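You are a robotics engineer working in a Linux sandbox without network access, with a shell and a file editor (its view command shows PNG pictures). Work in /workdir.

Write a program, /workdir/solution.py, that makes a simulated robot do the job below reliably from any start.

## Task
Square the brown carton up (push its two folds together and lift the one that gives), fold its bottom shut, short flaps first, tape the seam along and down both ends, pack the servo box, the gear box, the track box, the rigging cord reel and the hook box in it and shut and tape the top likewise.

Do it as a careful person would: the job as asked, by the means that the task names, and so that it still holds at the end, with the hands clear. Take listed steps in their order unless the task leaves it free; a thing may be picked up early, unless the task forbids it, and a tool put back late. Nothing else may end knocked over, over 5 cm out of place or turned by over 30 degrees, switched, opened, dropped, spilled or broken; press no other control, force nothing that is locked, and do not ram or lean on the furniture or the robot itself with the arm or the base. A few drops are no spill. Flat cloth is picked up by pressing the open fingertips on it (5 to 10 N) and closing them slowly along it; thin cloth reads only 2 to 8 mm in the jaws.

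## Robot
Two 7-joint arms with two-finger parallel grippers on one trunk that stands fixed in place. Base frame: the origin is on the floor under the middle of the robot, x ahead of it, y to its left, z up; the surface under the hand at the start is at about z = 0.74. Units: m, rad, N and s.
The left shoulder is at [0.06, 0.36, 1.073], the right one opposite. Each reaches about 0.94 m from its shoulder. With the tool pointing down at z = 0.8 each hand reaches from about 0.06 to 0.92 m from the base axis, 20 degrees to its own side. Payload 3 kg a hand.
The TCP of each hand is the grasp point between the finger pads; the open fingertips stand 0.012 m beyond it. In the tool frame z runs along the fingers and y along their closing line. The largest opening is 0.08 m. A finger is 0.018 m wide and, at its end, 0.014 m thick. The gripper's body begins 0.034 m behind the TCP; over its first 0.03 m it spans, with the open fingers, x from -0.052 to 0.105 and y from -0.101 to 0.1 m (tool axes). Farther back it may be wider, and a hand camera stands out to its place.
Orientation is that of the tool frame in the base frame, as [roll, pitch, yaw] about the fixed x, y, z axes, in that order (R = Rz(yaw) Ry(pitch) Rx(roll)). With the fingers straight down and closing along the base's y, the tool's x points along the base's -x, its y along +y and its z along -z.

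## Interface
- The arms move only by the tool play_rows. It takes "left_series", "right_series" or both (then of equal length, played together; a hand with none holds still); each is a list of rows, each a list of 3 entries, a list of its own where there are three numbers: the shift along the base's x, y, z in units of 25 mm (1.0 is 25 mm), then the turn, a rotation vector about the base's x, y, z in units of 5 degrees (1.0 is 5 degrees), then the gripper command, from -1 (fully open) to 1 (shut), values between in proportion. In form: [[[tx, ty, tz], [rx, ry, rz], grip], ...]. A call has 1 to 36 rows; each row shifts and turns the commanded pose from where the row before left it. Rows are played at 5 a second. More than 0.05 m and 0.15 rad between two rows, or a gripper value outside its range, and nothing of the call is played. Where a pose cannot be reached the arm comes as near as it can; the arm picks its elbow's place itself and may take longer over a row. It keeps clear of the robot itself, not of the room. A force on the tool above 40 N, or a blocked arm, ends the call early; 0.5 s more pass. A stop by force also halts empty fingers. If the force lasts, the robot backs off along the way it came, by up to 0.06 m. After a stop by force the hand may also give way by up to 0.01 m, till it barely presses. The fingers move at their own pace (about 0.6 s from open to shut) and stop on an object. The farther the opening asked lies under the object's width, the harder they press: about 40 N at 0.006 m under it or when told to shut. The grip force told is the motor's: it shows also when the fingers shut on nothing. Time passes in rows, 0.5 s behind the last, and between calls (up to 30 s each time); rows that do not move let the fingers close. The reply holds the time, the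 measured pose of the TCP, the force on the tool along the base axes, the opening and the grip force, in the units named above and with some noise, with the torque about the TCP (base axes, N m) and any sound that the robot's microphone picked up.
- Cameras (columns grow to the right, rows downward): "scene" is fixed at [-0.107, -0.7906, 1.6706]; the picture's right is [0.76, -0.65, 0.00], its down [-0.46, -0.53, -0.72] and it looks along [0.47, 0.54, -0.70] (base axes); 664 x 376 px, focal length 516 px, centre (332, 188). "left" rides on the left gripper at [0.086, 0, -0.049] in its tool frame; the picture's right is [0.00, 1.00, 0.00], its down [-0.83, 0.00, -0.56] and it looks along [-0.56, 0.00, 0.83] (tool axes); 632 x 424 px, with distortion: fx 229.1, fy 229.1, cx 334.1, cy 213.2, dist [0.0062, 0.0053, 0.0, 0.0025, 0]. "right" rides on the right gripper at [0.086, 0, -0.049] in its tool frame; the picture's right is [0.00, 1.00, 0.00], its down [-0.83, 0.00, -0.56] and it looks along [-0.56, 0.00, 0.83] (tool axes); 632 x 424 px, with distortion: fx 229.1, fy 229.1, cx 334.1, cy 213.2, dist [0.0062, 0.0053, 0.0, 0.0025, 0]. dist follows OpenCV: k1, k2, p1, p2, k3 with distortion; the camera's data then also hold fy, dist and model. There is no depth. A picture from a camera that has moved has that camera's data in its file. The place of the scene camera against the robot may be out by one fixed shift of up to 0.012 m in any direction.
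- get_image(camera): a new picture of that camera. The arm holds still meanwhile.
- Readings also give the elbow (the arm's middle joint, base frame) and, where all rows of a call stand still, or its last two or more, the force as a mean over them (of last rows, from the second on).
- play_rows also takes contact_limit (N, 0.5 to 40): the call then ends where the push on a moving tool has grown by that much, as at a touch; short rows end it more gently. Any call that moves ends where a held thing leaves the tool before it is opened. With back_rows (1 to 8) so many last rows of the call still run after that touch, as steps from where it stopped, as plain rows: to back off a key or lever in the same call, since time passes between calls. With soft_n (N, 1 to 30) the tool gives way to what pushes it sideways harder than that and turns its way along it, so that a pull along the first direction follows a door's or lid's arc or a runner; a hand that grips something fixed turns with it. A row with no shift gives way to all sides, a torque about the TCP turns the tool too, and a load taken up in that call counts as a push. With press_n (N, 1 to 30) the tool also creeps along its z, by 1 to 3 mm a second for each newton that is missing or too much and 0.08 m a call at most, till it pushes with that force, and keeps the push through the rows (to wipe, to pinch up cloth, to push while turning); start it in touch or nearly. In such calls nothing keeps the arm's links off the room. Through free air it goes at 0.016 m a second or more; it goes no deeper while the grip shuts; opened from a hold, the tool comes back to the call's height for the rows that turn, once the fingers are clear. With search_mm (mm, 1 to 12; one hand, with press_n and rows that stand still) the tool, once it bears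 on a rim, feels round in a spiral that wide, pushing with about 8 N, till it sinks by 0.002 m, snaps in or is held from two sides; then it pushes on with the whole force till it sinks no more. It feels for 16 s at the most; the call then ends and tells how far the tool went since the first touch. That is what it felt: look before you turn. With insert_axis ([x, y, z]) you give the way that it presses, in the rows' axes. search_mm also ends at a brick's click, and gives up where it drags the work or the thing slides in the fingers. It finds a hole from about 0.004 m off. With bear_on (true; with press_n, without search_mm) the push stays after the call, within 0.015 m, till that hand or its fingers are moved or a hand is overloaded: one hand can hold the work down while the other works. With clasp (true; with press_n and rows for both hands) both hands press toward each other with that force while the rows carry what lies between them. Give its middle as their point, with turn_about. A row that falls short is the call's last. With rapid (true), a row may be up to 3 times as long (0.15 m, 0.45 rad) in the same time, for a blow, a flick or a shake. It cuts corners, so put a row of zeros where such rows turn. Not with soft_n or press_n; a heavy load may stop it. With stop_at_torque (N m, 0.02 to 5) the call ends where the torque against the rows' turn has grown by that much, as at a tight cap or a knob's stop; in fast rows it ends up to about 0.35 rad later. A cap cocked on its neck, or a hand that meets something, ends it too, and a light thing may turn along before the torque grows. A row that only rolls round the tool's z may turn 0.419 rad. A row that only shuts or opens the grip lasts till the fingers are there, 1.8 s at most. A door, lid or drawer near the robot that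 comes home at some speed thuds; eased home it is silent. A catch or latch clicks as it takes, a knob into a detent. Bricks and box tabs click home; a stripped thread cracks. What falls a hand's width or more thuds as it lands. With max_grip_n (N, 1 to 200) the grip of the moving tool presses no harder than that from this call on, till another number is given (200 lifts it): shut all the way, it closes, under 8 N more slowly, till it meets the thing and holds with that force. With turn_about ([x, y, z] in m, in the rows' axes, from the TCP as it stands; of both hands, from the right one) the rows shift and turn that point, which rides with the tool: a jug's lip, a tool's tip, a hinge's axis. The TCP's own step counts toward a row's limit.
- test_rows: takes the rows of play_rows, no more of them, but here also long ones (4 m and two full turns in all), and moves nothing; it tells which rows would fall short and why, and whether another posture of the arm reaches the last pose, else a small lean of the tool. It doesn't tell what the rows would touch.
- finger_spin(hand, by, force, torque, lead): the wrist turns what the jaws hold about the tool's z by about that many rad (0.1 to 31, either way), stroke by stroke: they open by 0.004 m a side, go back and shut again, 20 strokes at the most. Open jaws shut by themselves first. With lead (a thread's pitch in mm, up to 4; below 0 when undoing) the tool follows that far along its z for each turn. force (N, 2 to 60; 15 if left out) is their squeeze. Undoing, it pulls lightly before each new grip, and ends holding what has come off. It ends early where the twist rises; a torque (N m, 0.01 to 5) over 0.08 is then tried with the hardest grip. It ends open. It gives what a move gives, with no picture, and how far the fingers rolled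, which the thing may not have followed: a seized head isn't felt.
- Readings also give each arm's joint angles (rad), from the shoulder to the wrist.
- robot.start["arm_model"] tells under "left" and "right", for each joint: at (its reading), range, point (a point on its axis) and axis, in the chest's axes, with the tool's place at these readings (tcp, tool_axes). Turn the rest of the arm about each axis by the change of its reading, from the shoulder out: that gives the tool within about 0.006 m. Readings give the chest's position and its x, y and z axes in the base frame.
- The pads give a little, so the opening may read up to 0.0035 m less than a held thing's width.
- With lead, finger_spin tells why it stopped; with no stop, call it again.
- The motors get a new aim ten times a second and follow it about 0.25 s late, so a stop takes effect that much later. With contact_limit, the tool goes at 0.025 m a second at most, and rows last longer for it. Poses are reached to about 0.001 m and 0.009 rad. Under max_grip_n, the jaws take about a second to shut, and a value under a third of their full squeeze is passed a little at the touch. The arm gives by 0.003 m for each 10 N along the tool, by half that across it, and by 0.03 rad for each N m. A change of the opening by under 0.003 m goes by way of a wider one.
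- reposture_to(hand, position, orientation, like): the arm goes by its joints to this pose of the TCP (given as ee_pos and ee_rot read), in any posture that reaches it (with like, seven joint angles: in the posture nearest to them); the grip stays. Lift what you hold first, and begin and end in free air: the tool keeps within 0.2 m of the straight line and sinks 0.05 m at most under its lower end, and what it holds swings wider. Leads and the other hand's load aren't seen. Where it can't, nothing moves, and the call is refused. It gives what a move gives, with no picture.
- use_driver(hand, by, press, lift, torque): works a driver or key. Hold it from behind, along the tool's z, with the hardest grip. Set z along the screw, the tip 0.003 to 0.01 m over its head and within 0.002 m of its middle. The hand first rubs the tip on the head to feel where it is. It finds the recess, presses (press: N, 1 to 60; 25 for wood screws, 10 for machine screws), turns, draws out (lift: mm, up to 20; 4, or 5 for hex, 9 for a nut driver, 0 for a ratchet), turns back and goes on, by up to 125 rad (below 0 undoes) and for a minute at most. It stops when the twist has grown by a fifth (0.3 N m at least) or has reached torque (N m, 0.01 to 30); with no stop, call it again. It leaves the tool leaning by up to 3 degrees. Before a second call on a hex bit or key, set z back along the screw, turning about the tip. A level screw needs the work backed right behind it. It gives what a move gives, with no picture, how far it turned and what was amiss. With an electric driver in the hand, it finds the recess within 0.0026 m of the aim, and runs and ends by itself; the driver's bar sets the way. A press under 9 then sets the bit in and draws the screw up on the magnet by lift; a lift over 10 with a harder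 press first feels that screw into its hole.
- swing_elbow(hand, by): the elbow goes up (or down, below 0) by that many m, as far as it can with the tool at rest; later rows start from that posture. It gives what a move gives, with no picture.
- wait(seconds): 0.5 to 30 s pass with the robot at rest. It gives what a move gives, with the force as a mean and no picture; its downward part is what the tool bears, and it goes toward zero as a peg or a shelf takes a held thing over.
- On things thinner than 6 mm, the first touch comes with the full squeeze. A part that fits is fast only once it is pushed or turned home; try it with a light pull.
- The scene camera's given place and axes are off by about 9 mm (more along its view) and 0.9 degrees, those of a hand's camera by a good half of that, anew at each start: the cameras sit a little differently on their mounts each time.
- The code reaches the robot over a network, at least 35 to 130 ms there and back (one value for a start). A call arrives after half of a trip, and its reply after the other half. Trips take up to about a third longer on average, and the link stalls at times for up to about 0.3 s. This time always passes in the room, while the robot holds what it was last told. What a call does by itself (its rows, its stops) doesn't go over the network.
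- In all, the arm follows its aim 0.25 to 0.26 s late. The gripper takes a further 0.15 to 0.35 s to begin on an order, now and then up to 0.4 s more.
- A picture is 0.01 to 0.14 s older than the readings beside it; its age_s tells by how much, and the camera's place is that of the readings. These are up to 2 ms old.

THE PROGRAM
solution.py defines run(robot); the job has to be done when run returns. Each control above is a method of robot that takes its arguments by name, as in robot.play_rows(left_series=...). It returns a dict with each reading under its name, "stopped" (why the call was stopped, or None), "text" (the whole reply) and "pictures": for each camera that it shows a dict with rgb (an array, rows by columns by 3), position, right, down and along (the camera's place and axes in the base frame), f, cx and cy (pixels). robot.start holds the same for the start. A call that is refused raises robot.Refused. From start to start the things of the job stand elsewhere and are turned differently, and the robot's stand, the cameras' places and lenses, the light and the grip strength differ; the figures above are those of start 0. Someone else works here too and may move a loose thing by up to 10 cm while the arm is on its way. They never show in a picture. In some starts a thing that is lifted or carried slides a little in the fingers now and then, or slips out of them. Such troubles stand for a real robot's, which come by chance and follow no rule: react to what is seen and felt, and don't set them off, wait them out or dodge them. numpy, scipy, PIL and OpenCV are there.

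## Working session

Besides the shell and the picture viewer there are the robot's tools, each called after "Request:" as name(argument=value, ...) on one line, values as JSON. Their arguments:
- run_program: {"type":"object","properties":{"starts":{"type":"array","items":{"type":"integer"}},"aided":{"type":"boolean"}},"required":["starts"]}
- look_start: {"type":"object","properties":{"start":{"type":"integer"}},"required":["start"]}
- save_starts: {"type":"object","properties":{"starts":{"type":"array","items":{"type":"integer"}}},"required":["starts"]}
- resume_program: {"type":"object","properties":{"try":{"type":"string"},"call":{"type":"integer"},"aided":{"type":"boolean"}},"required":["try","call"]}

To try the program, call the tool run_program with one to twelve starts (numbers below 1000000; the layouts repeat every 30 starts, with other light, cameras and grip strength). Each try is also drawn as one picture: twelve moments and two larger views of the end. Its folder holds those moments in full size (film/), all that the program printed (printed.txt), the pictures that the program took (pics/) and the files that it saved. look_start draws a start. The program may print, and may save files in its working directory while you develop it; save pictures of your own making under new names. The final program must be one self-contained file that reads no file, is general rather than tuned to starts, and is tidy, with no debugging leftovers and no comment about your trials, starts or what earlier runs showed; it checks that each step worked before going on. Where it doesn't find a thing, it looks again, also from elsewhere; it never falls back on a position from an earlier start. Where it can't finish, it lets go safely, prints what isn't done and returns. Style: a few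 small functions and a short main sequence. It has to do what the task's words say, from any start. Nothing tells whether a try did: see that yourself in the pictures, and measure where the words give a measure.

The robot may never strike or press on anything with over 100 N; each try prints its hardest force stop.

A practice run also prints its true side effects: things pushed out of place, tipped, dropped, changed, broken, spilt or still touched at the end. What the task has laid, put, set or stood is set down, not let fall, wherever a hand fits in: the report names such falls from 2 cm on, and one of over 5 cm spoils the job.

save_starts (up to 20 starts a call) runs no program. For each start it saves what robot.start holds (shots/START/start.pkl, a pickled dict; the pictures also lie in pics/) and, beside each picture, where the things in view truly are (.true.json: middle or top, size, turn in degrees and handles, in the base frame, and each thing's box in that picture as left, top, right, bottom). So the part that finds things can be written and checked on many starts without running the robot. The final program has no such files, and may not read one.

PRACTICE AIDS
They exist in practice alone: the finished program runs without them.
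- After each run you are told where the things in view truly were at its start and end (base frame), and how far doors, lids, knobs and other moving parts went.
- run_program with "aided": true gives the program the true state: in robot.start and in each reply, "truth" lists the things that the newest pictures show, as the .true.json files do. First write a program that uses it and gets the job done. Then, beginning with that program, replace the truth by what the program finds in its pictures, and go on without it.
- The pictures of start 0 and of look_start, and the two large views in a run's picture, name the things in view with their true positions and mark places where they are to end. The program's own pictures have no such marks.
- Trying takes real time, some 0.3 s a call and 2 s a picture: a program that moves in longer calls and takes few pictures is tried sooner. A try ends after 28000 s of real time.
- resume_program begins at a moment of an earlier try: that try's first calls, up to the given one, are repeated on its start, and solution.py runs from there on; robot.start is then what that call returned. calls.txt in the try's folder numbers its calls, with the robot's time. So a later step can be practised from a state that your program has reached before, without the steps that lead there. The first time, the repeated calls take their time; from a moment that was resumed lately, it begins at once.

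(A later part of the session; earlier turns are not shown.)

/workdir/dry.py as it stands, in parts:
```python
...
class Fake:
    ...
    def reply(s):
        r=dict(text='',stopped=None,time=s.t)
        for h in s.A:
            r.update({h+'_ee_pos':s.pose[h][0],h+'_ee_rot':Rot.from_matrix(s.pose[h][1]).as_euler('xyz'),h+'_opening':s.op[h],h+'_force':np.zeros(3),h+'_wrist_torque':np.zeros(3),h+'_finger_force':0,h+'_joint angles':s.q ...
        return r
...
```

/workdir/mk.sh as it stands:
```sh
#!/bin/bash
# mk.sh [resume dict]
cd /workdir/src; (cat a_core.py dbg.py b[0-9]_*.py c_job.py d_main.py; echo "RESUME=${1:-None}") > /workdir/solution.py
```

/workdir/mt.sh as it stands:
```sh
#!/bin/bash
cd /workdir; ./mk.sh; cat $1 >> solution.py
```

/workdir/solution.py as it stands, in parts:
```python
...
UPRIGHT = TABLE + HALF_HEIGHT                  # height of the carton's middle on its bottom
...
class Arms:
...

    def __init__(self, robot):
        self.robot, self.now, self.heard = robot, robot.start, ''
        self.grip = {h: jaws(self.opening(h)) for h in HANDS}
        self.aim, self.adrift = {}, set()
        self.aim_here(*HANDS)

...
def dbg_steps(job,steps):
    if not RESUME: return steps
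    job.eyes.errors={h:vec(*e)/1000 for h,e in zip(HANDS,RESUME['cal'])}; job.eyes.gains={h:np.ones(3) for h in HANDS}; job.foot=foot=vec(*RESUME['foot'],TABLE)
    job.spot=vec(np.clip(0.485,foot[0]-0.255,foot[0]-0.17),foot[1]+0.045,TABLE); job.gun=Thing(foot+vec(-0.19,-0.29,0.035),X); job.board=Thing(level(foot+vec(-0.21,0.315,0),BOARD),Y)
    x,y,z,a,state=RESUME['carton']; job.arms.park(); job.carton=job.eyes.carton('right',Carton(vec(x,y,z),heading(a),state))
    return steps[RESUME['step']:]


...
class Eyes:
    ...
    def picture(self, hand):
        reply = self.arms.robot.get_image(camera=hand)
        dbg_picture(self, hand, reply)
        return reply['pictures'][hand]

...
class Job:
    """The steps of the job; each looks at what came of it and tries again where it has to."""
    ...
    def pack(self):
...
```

```bash
cd /workdir && cat src/c_job.py
```

```text
# ---------------------------------------------------------------- erecting and turning the carton

def square_up(arms, carton, goal):
    """Pushes the folds together, lifts the right one and bends the walls past square so that they rest square."""
    u = carton.along
    c = level(carton.middle, TABLE) - u * 0.003

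    def lifter(along, up, lean=22, roll=12, yaw=0):
        """The right hand with the corner of one fingertip on the right fold."""
        R = rot(Z, -yaw) @ rot(u, roll) @ frame(-Z * cosd(lean) - u * sind(lean), -u)
        return c + u * along + Z * up - left_of(u) * 0.008 - R @ vec(-0.009, -0.025, TIP), R, jaws(0.05)

    def backer(along, up=0.0025, lean=0):
        """The left hand with the edge of its fingertips behind the left fold."""
        R = frame(-Z * cosd(lean) + u * sind(lean), u)
        return c + u * along + Z * up - R @ vec(-0.009, 0, TIP), R, jaws(0.04)

    def opening(angle, depth):
        depth *= np.interp(angle, [16, 24, 40], [1, 0.4, 0.13])
        return backer(0.1 - depth - 0.14 * (1 - cosd(angle))), lifter(-0.244 + depth, 0.14 * sind(angle) - 0.001)

    def raising(angle):
        f, foot = np.interp(angle, [45, 84], [0, 1]), np.interp(angle, [45, 55], [-0.141, -0.21])
        return (backer(foot + 0.2 + max(-0.0015, 0.038 - 0.0685 * cosd(angle)), max(0.0025, 0.0685 * sind(angle) - 0.048)),
                lifter(foot - 0.14 * cosd(angle) - 0.0025 + 0.002 * f, 0.14 * sind(angle) - 0.001 - 0.003 * f,
                       22 - 22 * f, 12 + 3 * f, 45 * f))

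    def leaning(angle, press):
        """The other fingertip bears on the upper wall, so that the lower one holds on the table."""
        return lifter(-0.2105 - 0.14 * cosd(angle) + 0.009 * cosd(angle) / sind(angle),
                      0.14 * sind(angle) - 0.001 - press, 0, 10, 45)

    beside = backer(0.111, 0.0035, 20), lifter(-0.248, 0.004)
    arms.pairs([[shifted(p, Z * up) for p in beside] for up in (0.12, 0.06)])
    arms.pairs([beside], step=0.005, contact_limit=10)
    arms.move([backer(0.103, 0.0035, 20), backer(0.101)], step=0.003)
    depth = 0.011
    for _ in range(4):
        arms.pairs([opening(2, depth)], step=0.003, still=2)
        dbg(arms, 'pushed %.4f' % depth)
        if arms.clamping() > 27:
            break
        depth += min(29 - arms.clamping(), 12) / 2000
    require(arms.clamping() > 22, 'the folds are not between the fingers')
    arms.pairs([opening(a, depth) for a in (3, 4, 5, 6, 8, 10, 12, 14, 16, 20, 24)], step=0.02, still=2)
    dbg(arms, '24')
    if not 2 < arms.clamping() < 19:
        arms.pairs([opening(a, depth * 0.4) for a in (16, 8, 2)] + [beside], step=0.005)
        raise Trouble('the fold did not give')
    arms.pairs([opening(a, depth) for a in (28, 32, 36, 40, 45)], step=0.02, still=2)
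    arms.pairs([raising(a) for a in (*range(46, 56), *range(58, 89, 2))], step=0.02, still=2)
    dbg(arms, '88')
    arms.move(right=[leaning(88, 0.003)], turn=0.03, still=2)
    arms.move([arms.by('left', u * 0.01), arms.by('left', u * 0.03 + Z * 0.04), arms.by('left', u * 0.15 + Z * 0.2)],
              [leaning(92, 0.003), leaning(96, 0.003)], step=0.02)
    arms.move(right=[leaning(a, 0.003) for a in range(99, 136, 3)], step=0.02, still=10)
    dbg(arms, 'over')
    arms.move(right=[leaning(a, 0.001) for a in range(135, 89, -3)], step=0.02, still=2)
    arms.move(right=[arms.by('right', Z * 0.004 - u * 0.006), arms.by('right', Z * 0.03 - u * 0.03)], step=0.005)


def on_wall(middle, inward, reach, line, tilt, camera):
    """Pose with both fingertips on a wall; line rolls the hand about inward, camera is 1 above and -1 below."""
    below = rot(inward * np.sign(inward[1]), line) @ -Z
    z = inward * cosd(tilt) + below * sind(tilt)
    tips = middle - inward * (reach + 0.009 * abs(sind(tilt)))
    return tips - z * TIP, frame(z, -camera * below), jaws(0.052)


def carry(arms, poses, steps, force):
    """Clamps the carton between both hands with this force, takes it through poses(share of the way, gap) and lets go."""
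    arms.pairs([[shifted(p, Z * 0.1) for p in poses(0, 0.022)]])
    arms.pairs([poses(0, 0.022), poses(0, 0.006)], step=0.005, contact_limit=10)
    for gap in np.arange(0, -0.009, -0.001):
        arms.pairs([poses(0, gap)], step=0.003, still=2)
        if arms.clamping() > 6:
            break
    dbg(arms, 'clamp %.4f' % gap)
    require(arms.clamping() > 6, 'the carton is not between the hands')
    shares = np.linspace(0, 1, steps + 1)
    try:
        for i in range(0, steps, 4):
            gap = max(gap - np.clip(force - arms.clamping(), -4, 4) / 4000, -0.012)
            arms.pairs([poses(f, gap) for f in shares[i:i + 5]], step=0.02, still=2, contact_limit=12)
            dbg(arms, 'carry %d %.4f %.1f' % (i, gap, arms.clamping()))
            require(arms.clamping() > 2, 'the carton has left the hands')
    except Trouble:
        if arms.now['stopped'] and i + 4 < steps:
            arms.pairs([poses(f, gap) for f in shares[i::-1]], step=0.02, contact_limit=12)
        raise
    finally:
        arms.spread(0.025)


def upturn(arms, carton, goal):
    """Rolls the lying carton onto its top flaps, with its length along y."""
    c, u = carton[:2]

    def poses(f, gap, roll_ahead=0):
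        roll, lift = np.interp(f, [0.05, 0.95], [0, 90]), np.interp(f, [0, 0.05, 0.95, 1], [0, 0.012, 0.012, 0])
        axis = heading(np.interp(roll, [0, 90], [bearing(u), 90]))
        middle = level(c + (goal.middle - c) * roll / 90, TABLE + 0.0735 * cosd(roll) + 0.116 * sind(roll) + lift)
        middle += rot(axis, roll) @ (Z * 0.04 + left_of(axis) * 0.012)
        return (on_wall(middle, -axis, 0.103 + gap, roll - 27 + roll_ahead, 22 + 13 * f, -1),
                on_wall(middle, axis, 0.103 + gap, roll - 27, 50 - 15 * f, 1))

    arms.pairs([[shifted(p, Z * 0.15) for p in poses(0, 0.03, 45)]])
    carry(arms, poses, 20, 8)


def turn_over(arms, carton, goal):
    """Rolls the carton from its top flaps onto its taped bottom, with its length along x."""
    c, u = carton[:2]

    def poses(f, gap):
        roll = np.interp(f, [0.15, 0.9], [0, 180])
        height = np.interp(f, [0, 0.15, 0.75, 0.9, 0.975, 1], [UPTURNED, 0.911, 0.911, 0.88, UPRIGHT + 0.01, UPRIGHT + 0.002])
        middle = level(c + (goal.middle - c) * min(f / 0.15, 1), height)
        axis = heading(90 + np.interp(f, [0, 0.15, 0.75, 0.95], [bearing(u), -10, -10, 0]))
        tilt = np.interp(roll, [0, 90, 135, 180], [55, 0, -10, -36])
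        return [on_wall(middle, inward, 0.0715 + gap, roll, tilt, -1) for inward in (-axis, axis)]

    arms.set_elbow('left', 0.7)
    carry(arms, poses, 40, 10)


def slide(arms, carton, goal):
    """Pinches a standing long flap and slides the carton to the goal."""

    def pinch(f):
        along = heading(np.interp(f, [0, 1], [bearing(carton.along), bearing(goal.along)]))
        p = carton.middle + level(goal.middle - carton.middle) * f - left_of(along) * 0.0715
        return p + Z * 0.095, frame(-Z, -along)

    p, R = pinch(0)
    arms.move(right=[(p + Z * 0.05, R, jaws(0.05))])
    arms.move(right=[(p,)], step=0.005, contact_limit=6)
    arms.squeeze('right', 1)
    dbg(arms, 'pinch %.4f' % arms.opening('right'))
    try:
        require(arms.opening('right') > 0.0012, 'the flap is not in the fingers')
        arms.move(right=[pinch(f) for f in np.linspace(0.1, 1, 10)], step=0.015, turn=0.07, still=2)
    finally:
        arms.squeeze('right', jaws(0.04))


# ---------------------------------------------------------------- folding

def on_flap(hinge, inward, angle, reach, tilt, opening, gap=0.0):
    """Pose with the fingertips on the outside of a flap folded in by angle, reach from its hinge."""
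    z = inward * cosd(tilt) - Z * sind(tilt)
    normal = inward * cosd(angle) - Z * sind(angle)
    tips = hinge + reach * (inward * sind(angle) + Z * cosd(angle))
    tips -= normal * (0.003 + gap + 0.009 * abs(sind(angle - tilt)))
    return tips - z * TIP, frame(z, Z * inward[1]), jaws(opening)


def fold_pair(arms, poses, slow, furthest, gap, seconds):
    """Both hands fold two opposite flaps together and hold them there to set the creases."""
    arms.pairs([[shifted(p, Z * 0.09) for p in poses(0, 0.04)]])
    arms.pairs([poses(0, 0.025), poses(0, 0.005)], step=0.005, contact_limit=8)
    arms.pairs([poses(a, 0) for a in range(0, slow[0], 5)], step=0.008)
    for angle in slow:
        arms.pairs([poses(angle, 0)])
        for _ in range(8):
            if max(np.linalg.norm(arms.force(h)) for h in HANDS) > 21:
                arms.wait(0.5)
    arms.pairs([poses(a, 0) for a in range(slow[-1], furthest, 5)], step=0.008)
    arms.pairs([poses(furthest, gap)], step=0.003, still=2)
    dbg(arms, 'folded', True)
    arms.wait(seconds)
    arms.pairs([poses(a, 0) for a in range(furthest, 19, -10)] + [poses(0, 0.02)], step=0.015)


def fold_short_flaps(arms, carton, goal):
    c, u = carton[:2]

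    def poses(angle, gap):
        reach = np.interp(angle, [0, 60, 90, 135], [0.035, 0.03, 0.027, 0.022])
        tilt = np.interp(angle, [100, 135], [30, 46])
        return [on_flap(c + out * HALF_LENGTH + Z * 0.0425, -out, angle, reach, tilt, 0.06, gap) for out in (u, -u)]

    fold_pair(arms, poses, [10], 135, -0.0075, 20)


def fold_long_flaps(arms, carton, goal):
    """They wedge on the edges of the short flaps at first, and get past them only slowly."""
    c, side = carton.middle, left_of(carton.along)

    def poses(angle, gap):
        reach = np.interp(angle, [0, 40, 90], [0.055, 0.05, 0.035])
        return [on_flap(c + out * HALF_WIDTH + Z * 0.046, -out, angle, reach, tilt, 0.076, gap)
                for out, tilt in ((side, 65), (-side, 38))]

    fold_pair(arms, poses, range(12, 39, 2), 90, -0.002, 4)


# ---------------------------------------------------------------- taping

def gun_pose(roller, ahead, lean):
    """Tool pose that puts the roller there, with the handle leaning ahead by lean."""
    R = frame(np.cross(ahead, Z), Z * cosd(lean) + ahead * sind(lean)) @ DROOP
    return roller - R @ ROLLER, R


def roller_at(pose):
    return pose[0] + pose[1] @ ROLLER


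def holds_gun(arms):
    return arms.grip['right'] == 1 and 0.018 < arms.opening('right') < 0.027


def gun_grasp(gun, up=0.0):
    c, u = gun
    return c - u * 0.039 - left_of(u) * 0.016 + Z * (up - 0.002), frame(-Z, -u)


def take_gun(arms, eyes, gun):
    arms.move(right=[(*gun_grasp(gun, 0.07), jaws(0.06))], still=1)
    seen = find_outline(eyes.glance('right'), 'red', GUN, gun)
    dbg_found(eyes, 'tape gun', seen)
    require(seen and apart(seen.middle, gun.middle) < 0.02, 'the tape gun has been moved')
    arms.move(right=[gun_grasp(gun)], step=0.005, contact_limit=8)
    arms.squeeze('right', 1, 14)
    dbg(arms, 'gun %.4f %.0fN' % (arms.opening('right'), arms.now['right_finger_force']))
    require(holds_gun(arms), 'the handle is not in the fingers')


def lift_gun(arms, gun):
    """The gun is too head-heavy for the pads alone: lightly held, it tips till its handle rests against the hand."""
    arms.move(right=[gun_grasp(gun, 0.085)], step=0.008, still=3)
    arms.squeeze('right', 1)
    arms.move(right=[gun_grasp(gun, 0.27)], step=0.03)


def return_gun(arms, gun):
    """Tells whether the gun was still in the hand."""
    held = holds_gun(arms)
    if held:
        here = arms.aim['right'][0]
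        with suppress(Trouble):
            arms.move(right=[(level(here, max(here[2] + 0.06, 0.99)),)])
        arms.move(right=[gun_grasp(gun, 0.27), gun_grasp(gun, 0.085)])
        with suppress(Trouble):
            arms.move(right=[gun_grasp(gun, 0.001)], step=0.005, still=2, contact_limit=15, max_grip_n=14)
        dbg(arms, 'gun down')
    arms.squeeze('right', jaws(0.05))
    return held


def rips(arms):
    """The length of the strip by ear: rolled slowly, it rips off three times for each end and twelve times for the seam."""
    return max(piece.count('rip') for piece in arms.heard.split('snap'))


def roll_to_height(arms, z):
    """It pauses first, since rips in quick succession sound as one."""
    arms.move(right=[(), (), arms.by('right', Z * (z - roller_at(arms.pose('right'))[2]))], step=0.003)


def roll_on_wall(arms, top, inward, give, laid, stages):
    """Rolls to each depth under the top while the rips due there are lacking, and presses till they come.

    The wrist's torque tells the roller's force more finely than the force reading does.
    """
    lever = np.cross(roller_at(arms.pose('right')) - arms.pose('right')[0], -inward)
    free = arms.torque('right')
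    for depth, due in stages:
        if rips(arms) >= laid + due:
            continue
        roll_to_height(arms, top[2] - depth)
        dbg_tape(arms, 'rise')
        firm = 0
        for _ in range(6):
            force = (arms.torque('right') - free) @ lever / (lever @ lever)
            if rips(arms) >= laid + due or force > 4.6 or firm == 2:
                break
            firm += force > 3.3
            arms.move(right=[arms.by('right', inward * max(5 - force, 1) * give)], step=0.003, still=1)
            dbg_tape(arms, 'bear %.1f' % ((arms.torque('right') - free) @ lever / (lever @ lever)))
    return rips(arms) >= laid + 3


def tape_seam(arms, carton):
    """One strip up the far end, along the seam and down the near end, while the left hand holds the carton."""
    c, u = carton[:2]
    top, ahead, side = c + Z * HALF_HEIGHT, -u, left_of(u)
    dbg_frame(top, ahead, side)

    def gun(along, up, lean):
        return gun_pose(top + ahead * along + Z * up, ahead, lean)

    def roll_on_top(along, lean, still=0):
        goal = level(top + ahead * along, roller_at(arms.pose('right'))[2])
        arms.move(right=[gun_pose(goal, ahead, lean)], step=0.0025, still=still, press_n=8, insert_axis=[0, 0, -1])
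        dbg_tape(arms, 'top')

    def astride(up):
        return top + ahead * 0.072 + Z * (up + 0.013), frame(-Z - ahead * 0.14, ahead), jaws(0.056)

    def sideways(up):
        return shifted(on_flap(top + u * 0.035 + side * HALF_WIDTH - Z * 0.003, -side, 90, 0.022, 70, 0.06), Z * up)

    aside = gun_pose(top - side * 0.22 + Z * 0.1, ahead, 50)
    arms.move([astride(0.1), astride(0.05)], [aside, gun_pose(top - side * 0.16 + u * 0.03 + Z * 0.07, ahead, 15)])
    arms.move([astride(-0.005)], step=0.005, still=2)
    dbg(arms, 'astride', True)
    arms.move(right=[gun(-0.128, 0.05, 5), gun(-0.128, -0.044, 5), gun(-0.12, -0.044, 5)], step=0.025, still=2)
    arms.heard = ''
    far = roll_on_wall(arms, top, ahead, 0.0013, 0, ((0.044, 1), (0.0405, 1), (0.037, 1), (0.028, 2), (0.01, 3)))
    roll_to_height(arms, top[2] - 0.004)
    dbg_tape(arms, 'far')
    arms.move(right=[gun(-0.117, 0, 5), gun(-0.113, 0.014, 8), gun(-0.102, 0.02, 10), gun(-0.095, 0.016, 10)], step=0.006)
    roll_on_top(-0.094, 10, 8)
    roll_on_top(-0.06, 10)
    require(rips(arms), 'the tape did not take hold')
    arms.move([astride(0.02)], step=0.01)
    arms.move([shifted(astride(0.03), side * 0.2), shifted(sideways(0.08), side * 0.15)])
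    roll_on_top(0.075, 20)
    arms.move([sideways(0.05), sideways(0.01)])
    arms.move([sideways(-0.006)], step=0.004, still=2)
    dbg(arms, 'sideways', True)
    roll_on_top(0.095, 20)
    arms.move(right=[arms.by('right', Z * 0.005)], step=0.004, still=1)
    arms.aim_here('right')
    seam = rips(arms)
    arms.move(right=[gun(0.112, 0.014, 25), gun(0.125, 0.006, 62), gun(0.12, -0.007, 62)], step=0.006, turn=0.1, still=2)
    dbg_tape(arms, 'corner')
    near = roll_on_wall(arms, top, u, 0.0008, seam, ((0.008, 1), (0.027, 2), (0.0385, 3), (0.042, 3), (0.045, 3)))
    end, arms.heard = roller_at(arms.aim['right']) + ahead * 0.002, ''
    arms.move(right=[gun_pose(end, ahead, 62)])
    dbg_tape(arms, 'eased')
    for lean in range(41, 28, -3):
        arms.move(right=[gun_pose(end, ahead, lean)], step=0.005)
        if 'snap' in arms.heard:
            break
    dbg_tape(arms, 'lean %d laid %d' % (lean, seam + 3 * near))
    arms.move(right=[arms.by('right', ahead * 0.02)], step=0.004)
    arms.move(right=[gun(0.14, 0.06, 25)], step=0.02)
    arms.move([sideways(0.03)], step=0.01)
    arms.move([shifted(sideways(0.15), side * 0.15)], [aside])
    dbg_tape(arms, 'away')
    require(far and seam >= 14 and near, 'the tape did not run off all the way')


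# ---------------------------------------------------------------- packing

def room_lacking(place, carton):
    """How far the carton's left wall reaches into the room that the hand needs at this place."""
    c, u = place
    hand = min((c + u * along + left_of(u) * across)[1] for along in (-0.052, 0.105) for across in (-0.1, 0.1))
    return carton.middle[1] + HALF_WIDTH + 0.02 - hand


def finger_room(good, place, others):
    """How far the good and the open fingers beside it stay from the other goods, given as (size, place)."""
    length, width = good.size[0] / 2 - 0.005, good.size[1] / 2
    spots = [(a, b) for a in (-length, 0, length) for b in (0.005 - width, width - 0.005)]
    spots += [(a, side * (width + b)) for a in (-0.009, 0.009) for side in (-1, 1) for b in (0.012, 0.032)]
    points = place[0] + np.array(spots) @ [place[1], left_of(place[1])]
    return min(((np.abs((points - c) @ np.column_stack([u, left_of(u)])) - vec(*size[:2]) / 2).max(1).min()
                for size, (c, u) in others), default=1)


def draw_clear(arms, good, place, others, board):
    """Draws the good by its top to the nearest place that has room for the fingers, rather inward on the board."""
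    shifts = grid(0 * X, X, 0.04, 0.005).reshape(-1, 3)
    shift = min(shifts, key=lambda s: np.linalg.norm(s) + 0.3 * apart(place.middle + s, board.middle)
                - 10 * min(finger_room(good, shifted(place, s), others), 0.008))
    dbg_log('DRAW', good.name, finger_room(good, place, others), shift, finger_room(good, shifted(place, shift), others))
    arms.move([good_grasp(good, place, 0.14), (*good_grasp(good, place, 0.035), jaws(0.004))], still=2)
    with suppress(Trouble):
        arms.move([good_grasp(good, place, 0.012)], step=0.0015, contact_limit=3)
    dbg(arms, 'touched')
    arms.move([arms.by('left', shift * 1.5)], step=0.003, still=1, press_n=4)
    dbg(arms, 'drawn')
    arms.move([arms.by('left', Z * 0.01), arms.by('left', Z * 0.15)])


def holds_good(arms):
    return arms.grip['left'] == 1 and arms.opening('left') > 0.015


def good_grasp(good, place, up=0.0):
    return level(place.middle, BOARD + good.size[2] - 0.005 + up), frame(-Z, place.along)


def take_good(arms, eyes, good, place):
    arms.move([good_grasp(good, place, 0.14), (*good_grasp(good, place, 0.04), jaws(good.size[1] + 0.021))], still=1)
    seen = find_good(eyes.glance('left'), good, place.middle, 0.08)
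    dbg_found(eyes, good.name, seen)
    require(seen and apart(seen.middle, place.middle) < 0.016, f'the {good.name} has been moved')
    place = place._replace(middle=(place.middle + seen.middle) / 2)
    arms.move([good_grasp(good, place, 0.028), good_grasp(good, place)], step=0.005, contact_limit=6)
    arms.squeeze('left', 1)
    dbg(arms, 'good %.4f' % arms.opening('left'))
    require(holds_good(arms), f'the {good.name} is not in the fingers')
    arms.move([good_grasp(good, place, 0.185)], step=0.03)


def put_in(arms, good, carton):
    """The hand is wider than the carton, so it goes down as far as the flaps allow."""
    c, u = carton[:2]
    slot = c + u * good.slot[0] + left_of(u) * good.slot[1] + Z * 0.088
    arms.move([(slot + Z * 0.075, frame(-Z, left_of(u)))], step=0.03)
    arms.move([(slot,)], step=0.005, contact_limit=6)
    require(holds_good(arms), f'the {good.name} has slipped')
    arms.squeeze('left', jaws(arms.opening('left') + 0.01))
    arms.move([(slot + Z * 0.08,)])


def put_back(arms, good, place):
    if holds_good(arms):
        arms.move([(level(arms.aim['left'][0], 0.96),), good_grasp(good, place, 0.185), good_grasp(good, place, 0.03)])
        with suppress(Trouble):
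            arms.move([good_grasp(good, place)], step=0.005, contact_limit=6)
    arms.squeeze('left', jaws(good.size[1] + 0.021))
```

```bash
cd /workdir && cat > t_draw.py <<'EOF'
def run(robot):
    job=Job(robot); R=dict(cal=[[10.1,-3.4,-7.6,-3.3,1.6,15.2],[-0.3,-2.2,-7.6,9.5,-0.6,-1.6]],foot=(.703,-.124),carton=(.484,-.078,UPRIGHT,0,'open'),step=0)
    globals()['RESUME']=R; dbg_steps(job,[]); job.change=lambda *a: None
    job.pack()
EOF
./mt.sh t_draw.py; python3 -c "import ast;ast.parse(open('solution.py').read())"; ls runs | tail -8; sed -n 180,200p runs/064_start116/calls.txt | cut -c1-200
```

```text
062_start60
063_start77
064_start104
064_start116
064_start91
064_start95
064_start97
064_start99
180 439.1 s play_rows
181 441.1 s play_rows
182 443.2 s play_rows
183 445.2 s play_rows
184 450.0 s play_rows
185 451.3 s play_rows
186 455.9 s play_rows
187 457.6 s reposture_to
188 460.7 s play_rows
189 460.8 s get_image
190 464.9 s play_rows
191 467.0 s play_rows
192 467.1 s get_image
193 468.6 s play_rows
194 468.7 s get_image
195 472.4 s play_rows
196 472.6 s get_image
197 475.0 s play_rows
198 477.0 s play_rows
199 479.1 s play_rows
200 482.1 s play_rows
```

Request:
resume_program(try="064_start116", call=189, aided=true)

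```text
start 116: the program ran to its end; ended at 678 s after 105 calls; force stops 0; side effects: none; picture: runs/065_start116/film.png
truly, at the start (base frame, m): brown carton middle [0.517, -0.042, 0.742], turned -75.0 degrees; servo box middle [0.483, 0.248, 0.76], turned -86.0 degrees; brown carton inside top [0.479, -0.052, 0.813], turned -75.0 degrees; gear box middle [0.483, 0.148, 0.758], turned -95.0 degrees; track box middle [0.393, 0.239, 0.761], turned -93.0 degrees; rigging cord reel middle [0.393, 0.137, 0.76], turned 90.0 degrees; hook box middle [0.57, 0.183, 0.761], turned -84.0 degrees; yellow duster middle [0.635, 0.408, 0.756]; brown carton back bottom flap middle [0.475, -0.198, 0.751], turned to 0.0 degrees (shut 90.0, open 0.0); brown carton back wall middle [0.554, -0.177, 0.751], turned to 178.0 degrees (shut 90.0, open 0.0); blue bench towel middle [0.495, 0.44, 0.756]; goods board middle [0.478, 0.198, 0.743], turned -90.0 degrees; brown carton right bottom flap middle [0.487, -0.226, 0.744], turned to -0.0 degrees (shut 90.0, open 0.0); brown carton back top flap middle [0.632, -0.156, 0.751], turned to 0.0 degrees (shut 90.0, open 0.0); brown carton front bottom flap middle [0.438, -0.063, 0.742], turned to 0.0 degrees (shut 90.0, open 0.0); brown carton left bottom flap middle [0.434, -0.033, 0.748], turned to 0.0 degrees (shut 90.0, open 0.0)
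truly, at the end (base frame, m): brown carton middle [0.484, -0.007, 0.788], turned 0.0 degrees; servo box middle [0.487, -0.108, 0.757], turned -91.0 degrees; brown carton inside top [0.484, -0.078, 0.748], turned 0.0 degrees; gear box middle [0.485, -0.045, 0.756], turned -90.0 degrees; track box middle [0.536, -0.079, 0.762], turned -90.0 degrees; rigging cord reel middle [0.436, -0.05, 0.762], turned 90.0 degrees; hook box middle [0.442, -0.108, 0.763], turned -90.0 degrees; brown carton front top flap middle [0.484, -0.007, 0.87], turned to -0.0 degrees (shut 90.0, open 0.0); brown carton back top flap middle [0.485, -0.151, 0.869], turned to 0.8 degrees (shut 90.0, open 0.0); brown carton right top flap middle [0.587, -0.078, 0.865], turned to 0.0 degrees (shut 90.0, open 0.0); brown carton left top flap middle [0.382, -0.08, 0.865], turned to -1.2 degrees (shut 90.0, open 0.0); brown carton right wall middle [0.587, -0.078, 0.788], turned to 89.7 degrees (shut 90.0, open 0.0); brown carton back wall middle [0.485, -0.15, 0.787], turned to 90.3 degrees (shut 90.0, open 0.0); brown carton left wall middle [0.383, -0.079, 0.788], turned to 89.7 degrees (shut 90.0, open 0.0); brown carton right bottom flap middle [0.551, -0.078, 0.746], turned to 89.9 degrees (shut 90.0, open 0.0); brown carton front bottom flap middle [0.484, -0.042, 0.743], turned to 90.2 degrees (shut 90.0, open 0.0)
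truly, parts that move: brown carton back bottom flap turns from 90 (shut) to 0 (open) degrees: 0 at the start, -0.2 to 90.1 on the way, 89.6 at the end; brown carton back wall turns from 90 (shut) to 0 (open) degrees: 178 at the start, 45 to 178 on the way, 90.3 at the end; brown carton right bottom flap turns from 90 (shut) to 0 (open) degrees: -0 at the start, -0.2 to 134.6 on the way, 89.9 at the end; brown carton back top flap turns from 90 (shut) to 0 (open) degrees: 0 at the start, -0.8 to 0.9 on the way, 0.8 at the end; brown carton front bottom flap turns from 90 (shut) to 0 (open) degrees: 0 at the start, 0 to 90.4 on the way, 90.2 at the end; brown carton left bottom flap turns from 90 (shut) to 0 (open) degrees: 0 at the start, 0 to 134.1 on the way, 89.9 at the end; brown carton left top flap turns from 90 (shut) to 0 (open) degrees: 0 at the start, -1.2 to 0 on the way, -1.2 at the end; brown carton left wall turns from 90 (shut) to 0 (open) degrees: 2 at the start, 2 to 135 on the way, 89.7 at the end
```

```bash
cd /workdir && cat runs/065_start116/printed.txt; grep -v '^  posture' runs/065_start116/log.txt | cut -c1-220 | head -80
```

```text
LOOK1 t=468 r open 0.484 -0.078 0 err 0.0 2.0 0.2 | open 1.84 
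LOOK2 t=475 l servo box 0.483 0.249 94 err 0.7 -0.5 -0.3 |  
LOOK3 t=476 l servo box 0.484 0.249 95 err 0.8 -1.1 0.8 |  
LOOK4 t=480 l servo box 0.483 0.248 93 err 0.4 -0.0 -0.8 |  
[good 0.0436] t=485 [0.484, -0.008, 0.787] 0.0 90 89.7 L [-0.  0. -0.] R [-0. -0.  0.]
LOOK5 t=504 r open 0.484 -0.080 0 err -0.2 0.3 0.2 | open 1.86 
INSIDE servo box True [ 0.004  -0.0305 -0.0415]
LOOK6 t=510 l gear box 0.513 0.154 85 err 1.7 0.1 -0.6 |  
LOOK7 t=512 l gear box 0.513 0.153 87 err 1.5 0.3 0.6 |  
DRAW gear box -0.011456614680514187 [-0.02  0.    0.  ] 0.008011825858924196
  TXT t=520 ["stopped in row 15 (left hand): the force on the tool changed by as much as was asked; the commanded pose now lies on the row's line, as far along as the tool got"]
[touched] t=520 [0.484, -0.008, 0.788] 0.0 90 89.7 L [-1. -0.  3.] R [-0. -0.  0.]
[drawn] t=523 [0.484, -0.008, 0.788] 0.0 90 89.7 L [-1.  0.  5.] R [1. 0. 0.]
LOOK8 t=528 l gear box 0.502 0.153 90 err 1.5 0.2 1.0 |  
DRAW gear box -0.0008769886385367881 [-0.01   0.005  0.   ] 0.008509690787277265
  TXT t=535 ["stopped in row 13 (left hand): the force on the tool changed by as much as was asked; the commanded pose now lies on the row's line, as far along as the tool got"]
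[touched] t=535 [0.484, -0.008, 0.788] 0.0 90 89.7 L [0. 1. 0.] R [ 0. -1. -1.]
[drawn] t=537 [0.484, -0.008, 0.788] 0.0 90 89.7 L [ 3. -2.  4.] R [-0. -0. -1.]
LOOK9 t=542 l gear box 0.492 0.159 90 err 1.5 0.2 -0.0 |  
LOOK10 t=546 l gear box 0.492 0.158 90 err 0.5 0.2 -0.0 |  
[good 0.0493] t=551 [0.484, -0.008, 0.788] 0.0 90 89.7 L [-0. -0. -0.] R [-0. -0. -0.]
  TXT t=561 ['heard: thud']
LOOK11 t=570 r open 0.484 -0.076 0 err -0.1 1.9 0.2 | open 1.85 
INSIDE gear box True [ 0.001   0.031  -0.0415]
LOOK12 t=576 l track box 0.392 0.245 86 err 5.9 0.1 -0.7 |  
LOOK13 t=578 l track box 0.394 0.246 87 err 7.2 -2.1 -0.3 |  
LOOK14 t=582 l track box 0.392 0.238 87 err -0.9 -0.5 -0.2 |  
[good 0.0356] t=587 [0.484, -0.006, 0.787] 0.0 90  L [-0. -0.  0.] R [-0.  0. -0.]
  TXT t=597 ['heard: thud']
LOOK15 t=606 r open 0.484 -0.076 0 err 0.3 1.9 0.2 | open 1.84 
INSIDE track box True None
LOOK16 t=612 l rigging cord reel 0.392 0.139 90 err 2.0 -0.4 0.0 | disc 1.05 
LOOK17 t=614 l rigging cord reel 0.392 0.138 90 err 0.9 0.2 0.0 | disc 0.86 
LOOK18 t=618 l rigging cord reel 0.392 0.138 90 err 1.3 -0.2 0.0 | disc 0.68 
[good 0.0430] t=623 [0.484, -0.006, 0.787] 0.0 90 89.7 L [ 0.  0. -0.] R [-0.  0.  0.]
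  TXT t=632 ['heard: thud']
LOOK19 t=641 r open 0.483 -0.076 0 err -1.3 2.2 0.2 | open 1.80 
INSIDE rigging cord reel True [-0.0473  0.0268 -0.0135]
LOOK20 t=649 l hook box 0.574 0.184 97 err 0.3 -5.0 1.1 |  
LOOK21 t=651 l hook box 0.571 0.185 96 err 1.4 -1.9 0.0 |  
LOOK22 t=654 l hook box 0.569 0.181 95 err -2.4 -0.2 -0.8 |  
[good 0.0333] t=659 [0.484, -0.006, 0.787] 0.0 90 89.7 L [-0. -0.  0.] R [ 0.  0. -0.]
LOOK23 t=678 r open 0.483 -0.078 0 err -1.5 0.2 0.4 | open 1.80 
INSIDE hook box True [-0.04   -0.029  -0.0415]
```

View /workdir/runs/065_start116/film.png

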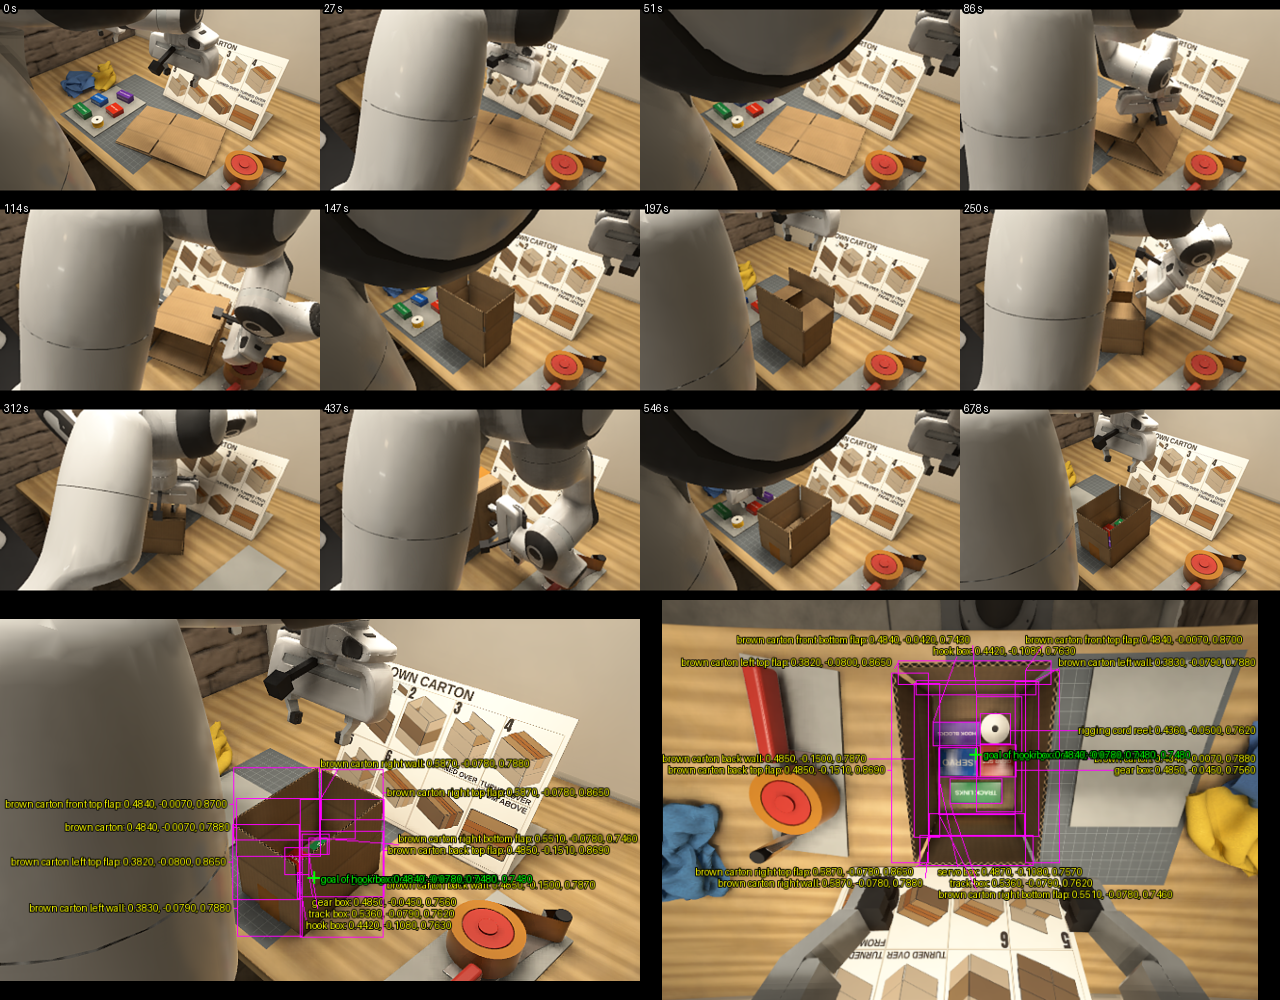

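```bash
cd /workdir && cp -r src src_v6 && cat > fin.py <<'EOF'
"""Builds the tidy solution.py from src, without the logging lines."""
import ast, re, builtins, sys
parts = ['a_core', 'b1_cam', 'b2_find', 'b3_eyes', 'c_job', 'd_main']
texts = []
for p in parts:
    lines = [l for l in open(f'src/{p}.py').read().split('\n') if not re.match(r'\s*(dbg|steps = dbg_steps)', l)]
    texts.append('\n'.join(lines).strip('\n'))
s = '\n\n\n'.join(texts) + '\n'
old = """        reply = self.arms.robot.get_image(camera=hand)
        return reply['pictures'][hand]
"""
assert old in s
s = s.replace(old, "        return self.arms.robot.get_image(camera=hand)['pictures'][hand]\n")
assert 'dbg' not in s and 'truth' not in s and 'RESUME' not in s and 'open(' not in s
tree = ast.parse(s)
open(sys.argv[1] if len(sys.argv) > 1 else 'solution.py', 'w').write(s)
# unused / undefined names
loads = {n.id for n in ast.walk(tree) if isinstance(n, ast.Name) and isinstance(n.ctx, ast.Load)}
attrs = {n.attr for n in ast.walk(tree) if isinstance(n, ast.Attribute) and isinstance(n.ctx, ast.Load)}
top = set()
for n in tree.body:
    if isinstance(n, (ast.FunctionDef, ast.ClassDef)): top.add(n.name)
    elif isinstance(n, (ast.Import, ast.ImportFrom)): top |= {(a.asname or a.name) for a in n.names}
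    elif isinstance(n, ast.Assign): top |= {x.id for t in n.targets for x in ast.walk(t) if isinstance(x, ast.Name)}
print('unused top:', top - loads - {'run'})
for c in [n for n in tree.body if isinstance(n, ast.ClassDef)]:
    print('unused methods', c.name, [m.name for m in c.body if isinstance(m, ast.FunctionDef) and m.name not in attrs and m.name != '__init__'])
for f in [n for n in ast.walk(tree) if isinstance(n, ast.FunctionDef)]:
    st = {n.id for n in ast.walk(f) if isinstance(n, ast.Name) and isinstance(n.ctx, ast.Store)} | {a.arg for a in f.args.args}
    ld = {n.id for n in ast.walk(f) if isinstance(n, ast.Name) and isinstance(n.ctx, ast.Load)}
    if st - ld - {'_', 'self'}: print('unused in', f.name, st - ld - {'_', 'self'})
stores = {n.id for n in ast.walk(tree) if isinstance(n, ast.Name) and isinstance(n.ctx, ast.Store)} | {n.arg for n in ast.walk(tree) if isinstance(n, ast.arg)} | {n.name for n in ast.walk(tree) if isinstance(n, (ast.FunctionDef, ast.ExceptHandler))}
print('undefined:', loads - stores - top - set(dir(builtins)))
print(len(s.split('\n')), 'lines; longest', max(map(len, s.split('\n'))))
EOF
python3 fin.py && python3 -c "import solution" && grep -n '#' solution.py
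```

```text
unused top: set()
unused methods Trouble []
unused methods Arms []
unused methods Eyes []
unused methods Job []
unused in square_up {'goal'}
unused in fold_short_flaps {'goal'}
unused in fold_long_flaps {'goal'}
unused in use_gun {'goal'}
undefined: set()
1058 lines; longest 132
15:TIP = 0.012                                    # fingertips beyond the TCP
16:CAMERA = np.array([0.086, 0, -0.049])          # in the tool frame
17:DROOP = Rotation.from_euler('y', -20.5, degrees=True).as_matrix()   # the tool in the axes of the tape gun it holds
18:ROLLER = np.array([-0.1805, -0.032, -0.001]) @ DROOP                # the gun's roller in the tool frame
22:UPRIGHT = TABLE + HALF_HEIGHT                  # height of the carton's middle on its bottom
23:UPTURNED = TABLE + 0.116                       # and on its open top flaps
26:           'purple': (268, 22, 0.3)}           # hue, its tolerance, least saturation
28:Thing = namedtuple('Thing', 'middle along')    # along is the level direction of its length
48:# ---------------------------------------------------------------- geometry
108:# ---------------------------------------------------------------- motion
215:# ---------------------------------------------------------------- pictures
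319:# ---------------------------------------------------------------- finding things in a picture
332:# The edges that show from above, as (along, across, up) from a thing's middle, with the thing to their left.
475:                  (-0.12 * X, 0, 0.1), (0.12 * X, 0, 0.1))    # shift, yaw, added height
530:# ---------------------------------------------------------------- erecting and turning the carton
669:# ---------------------------------------------------------------- folding
719:# ---------------------------------------------------------------- taping
854:# ---------------------------------------------------------------- packing
923:# ---------------------------------------------------------------- the job
```

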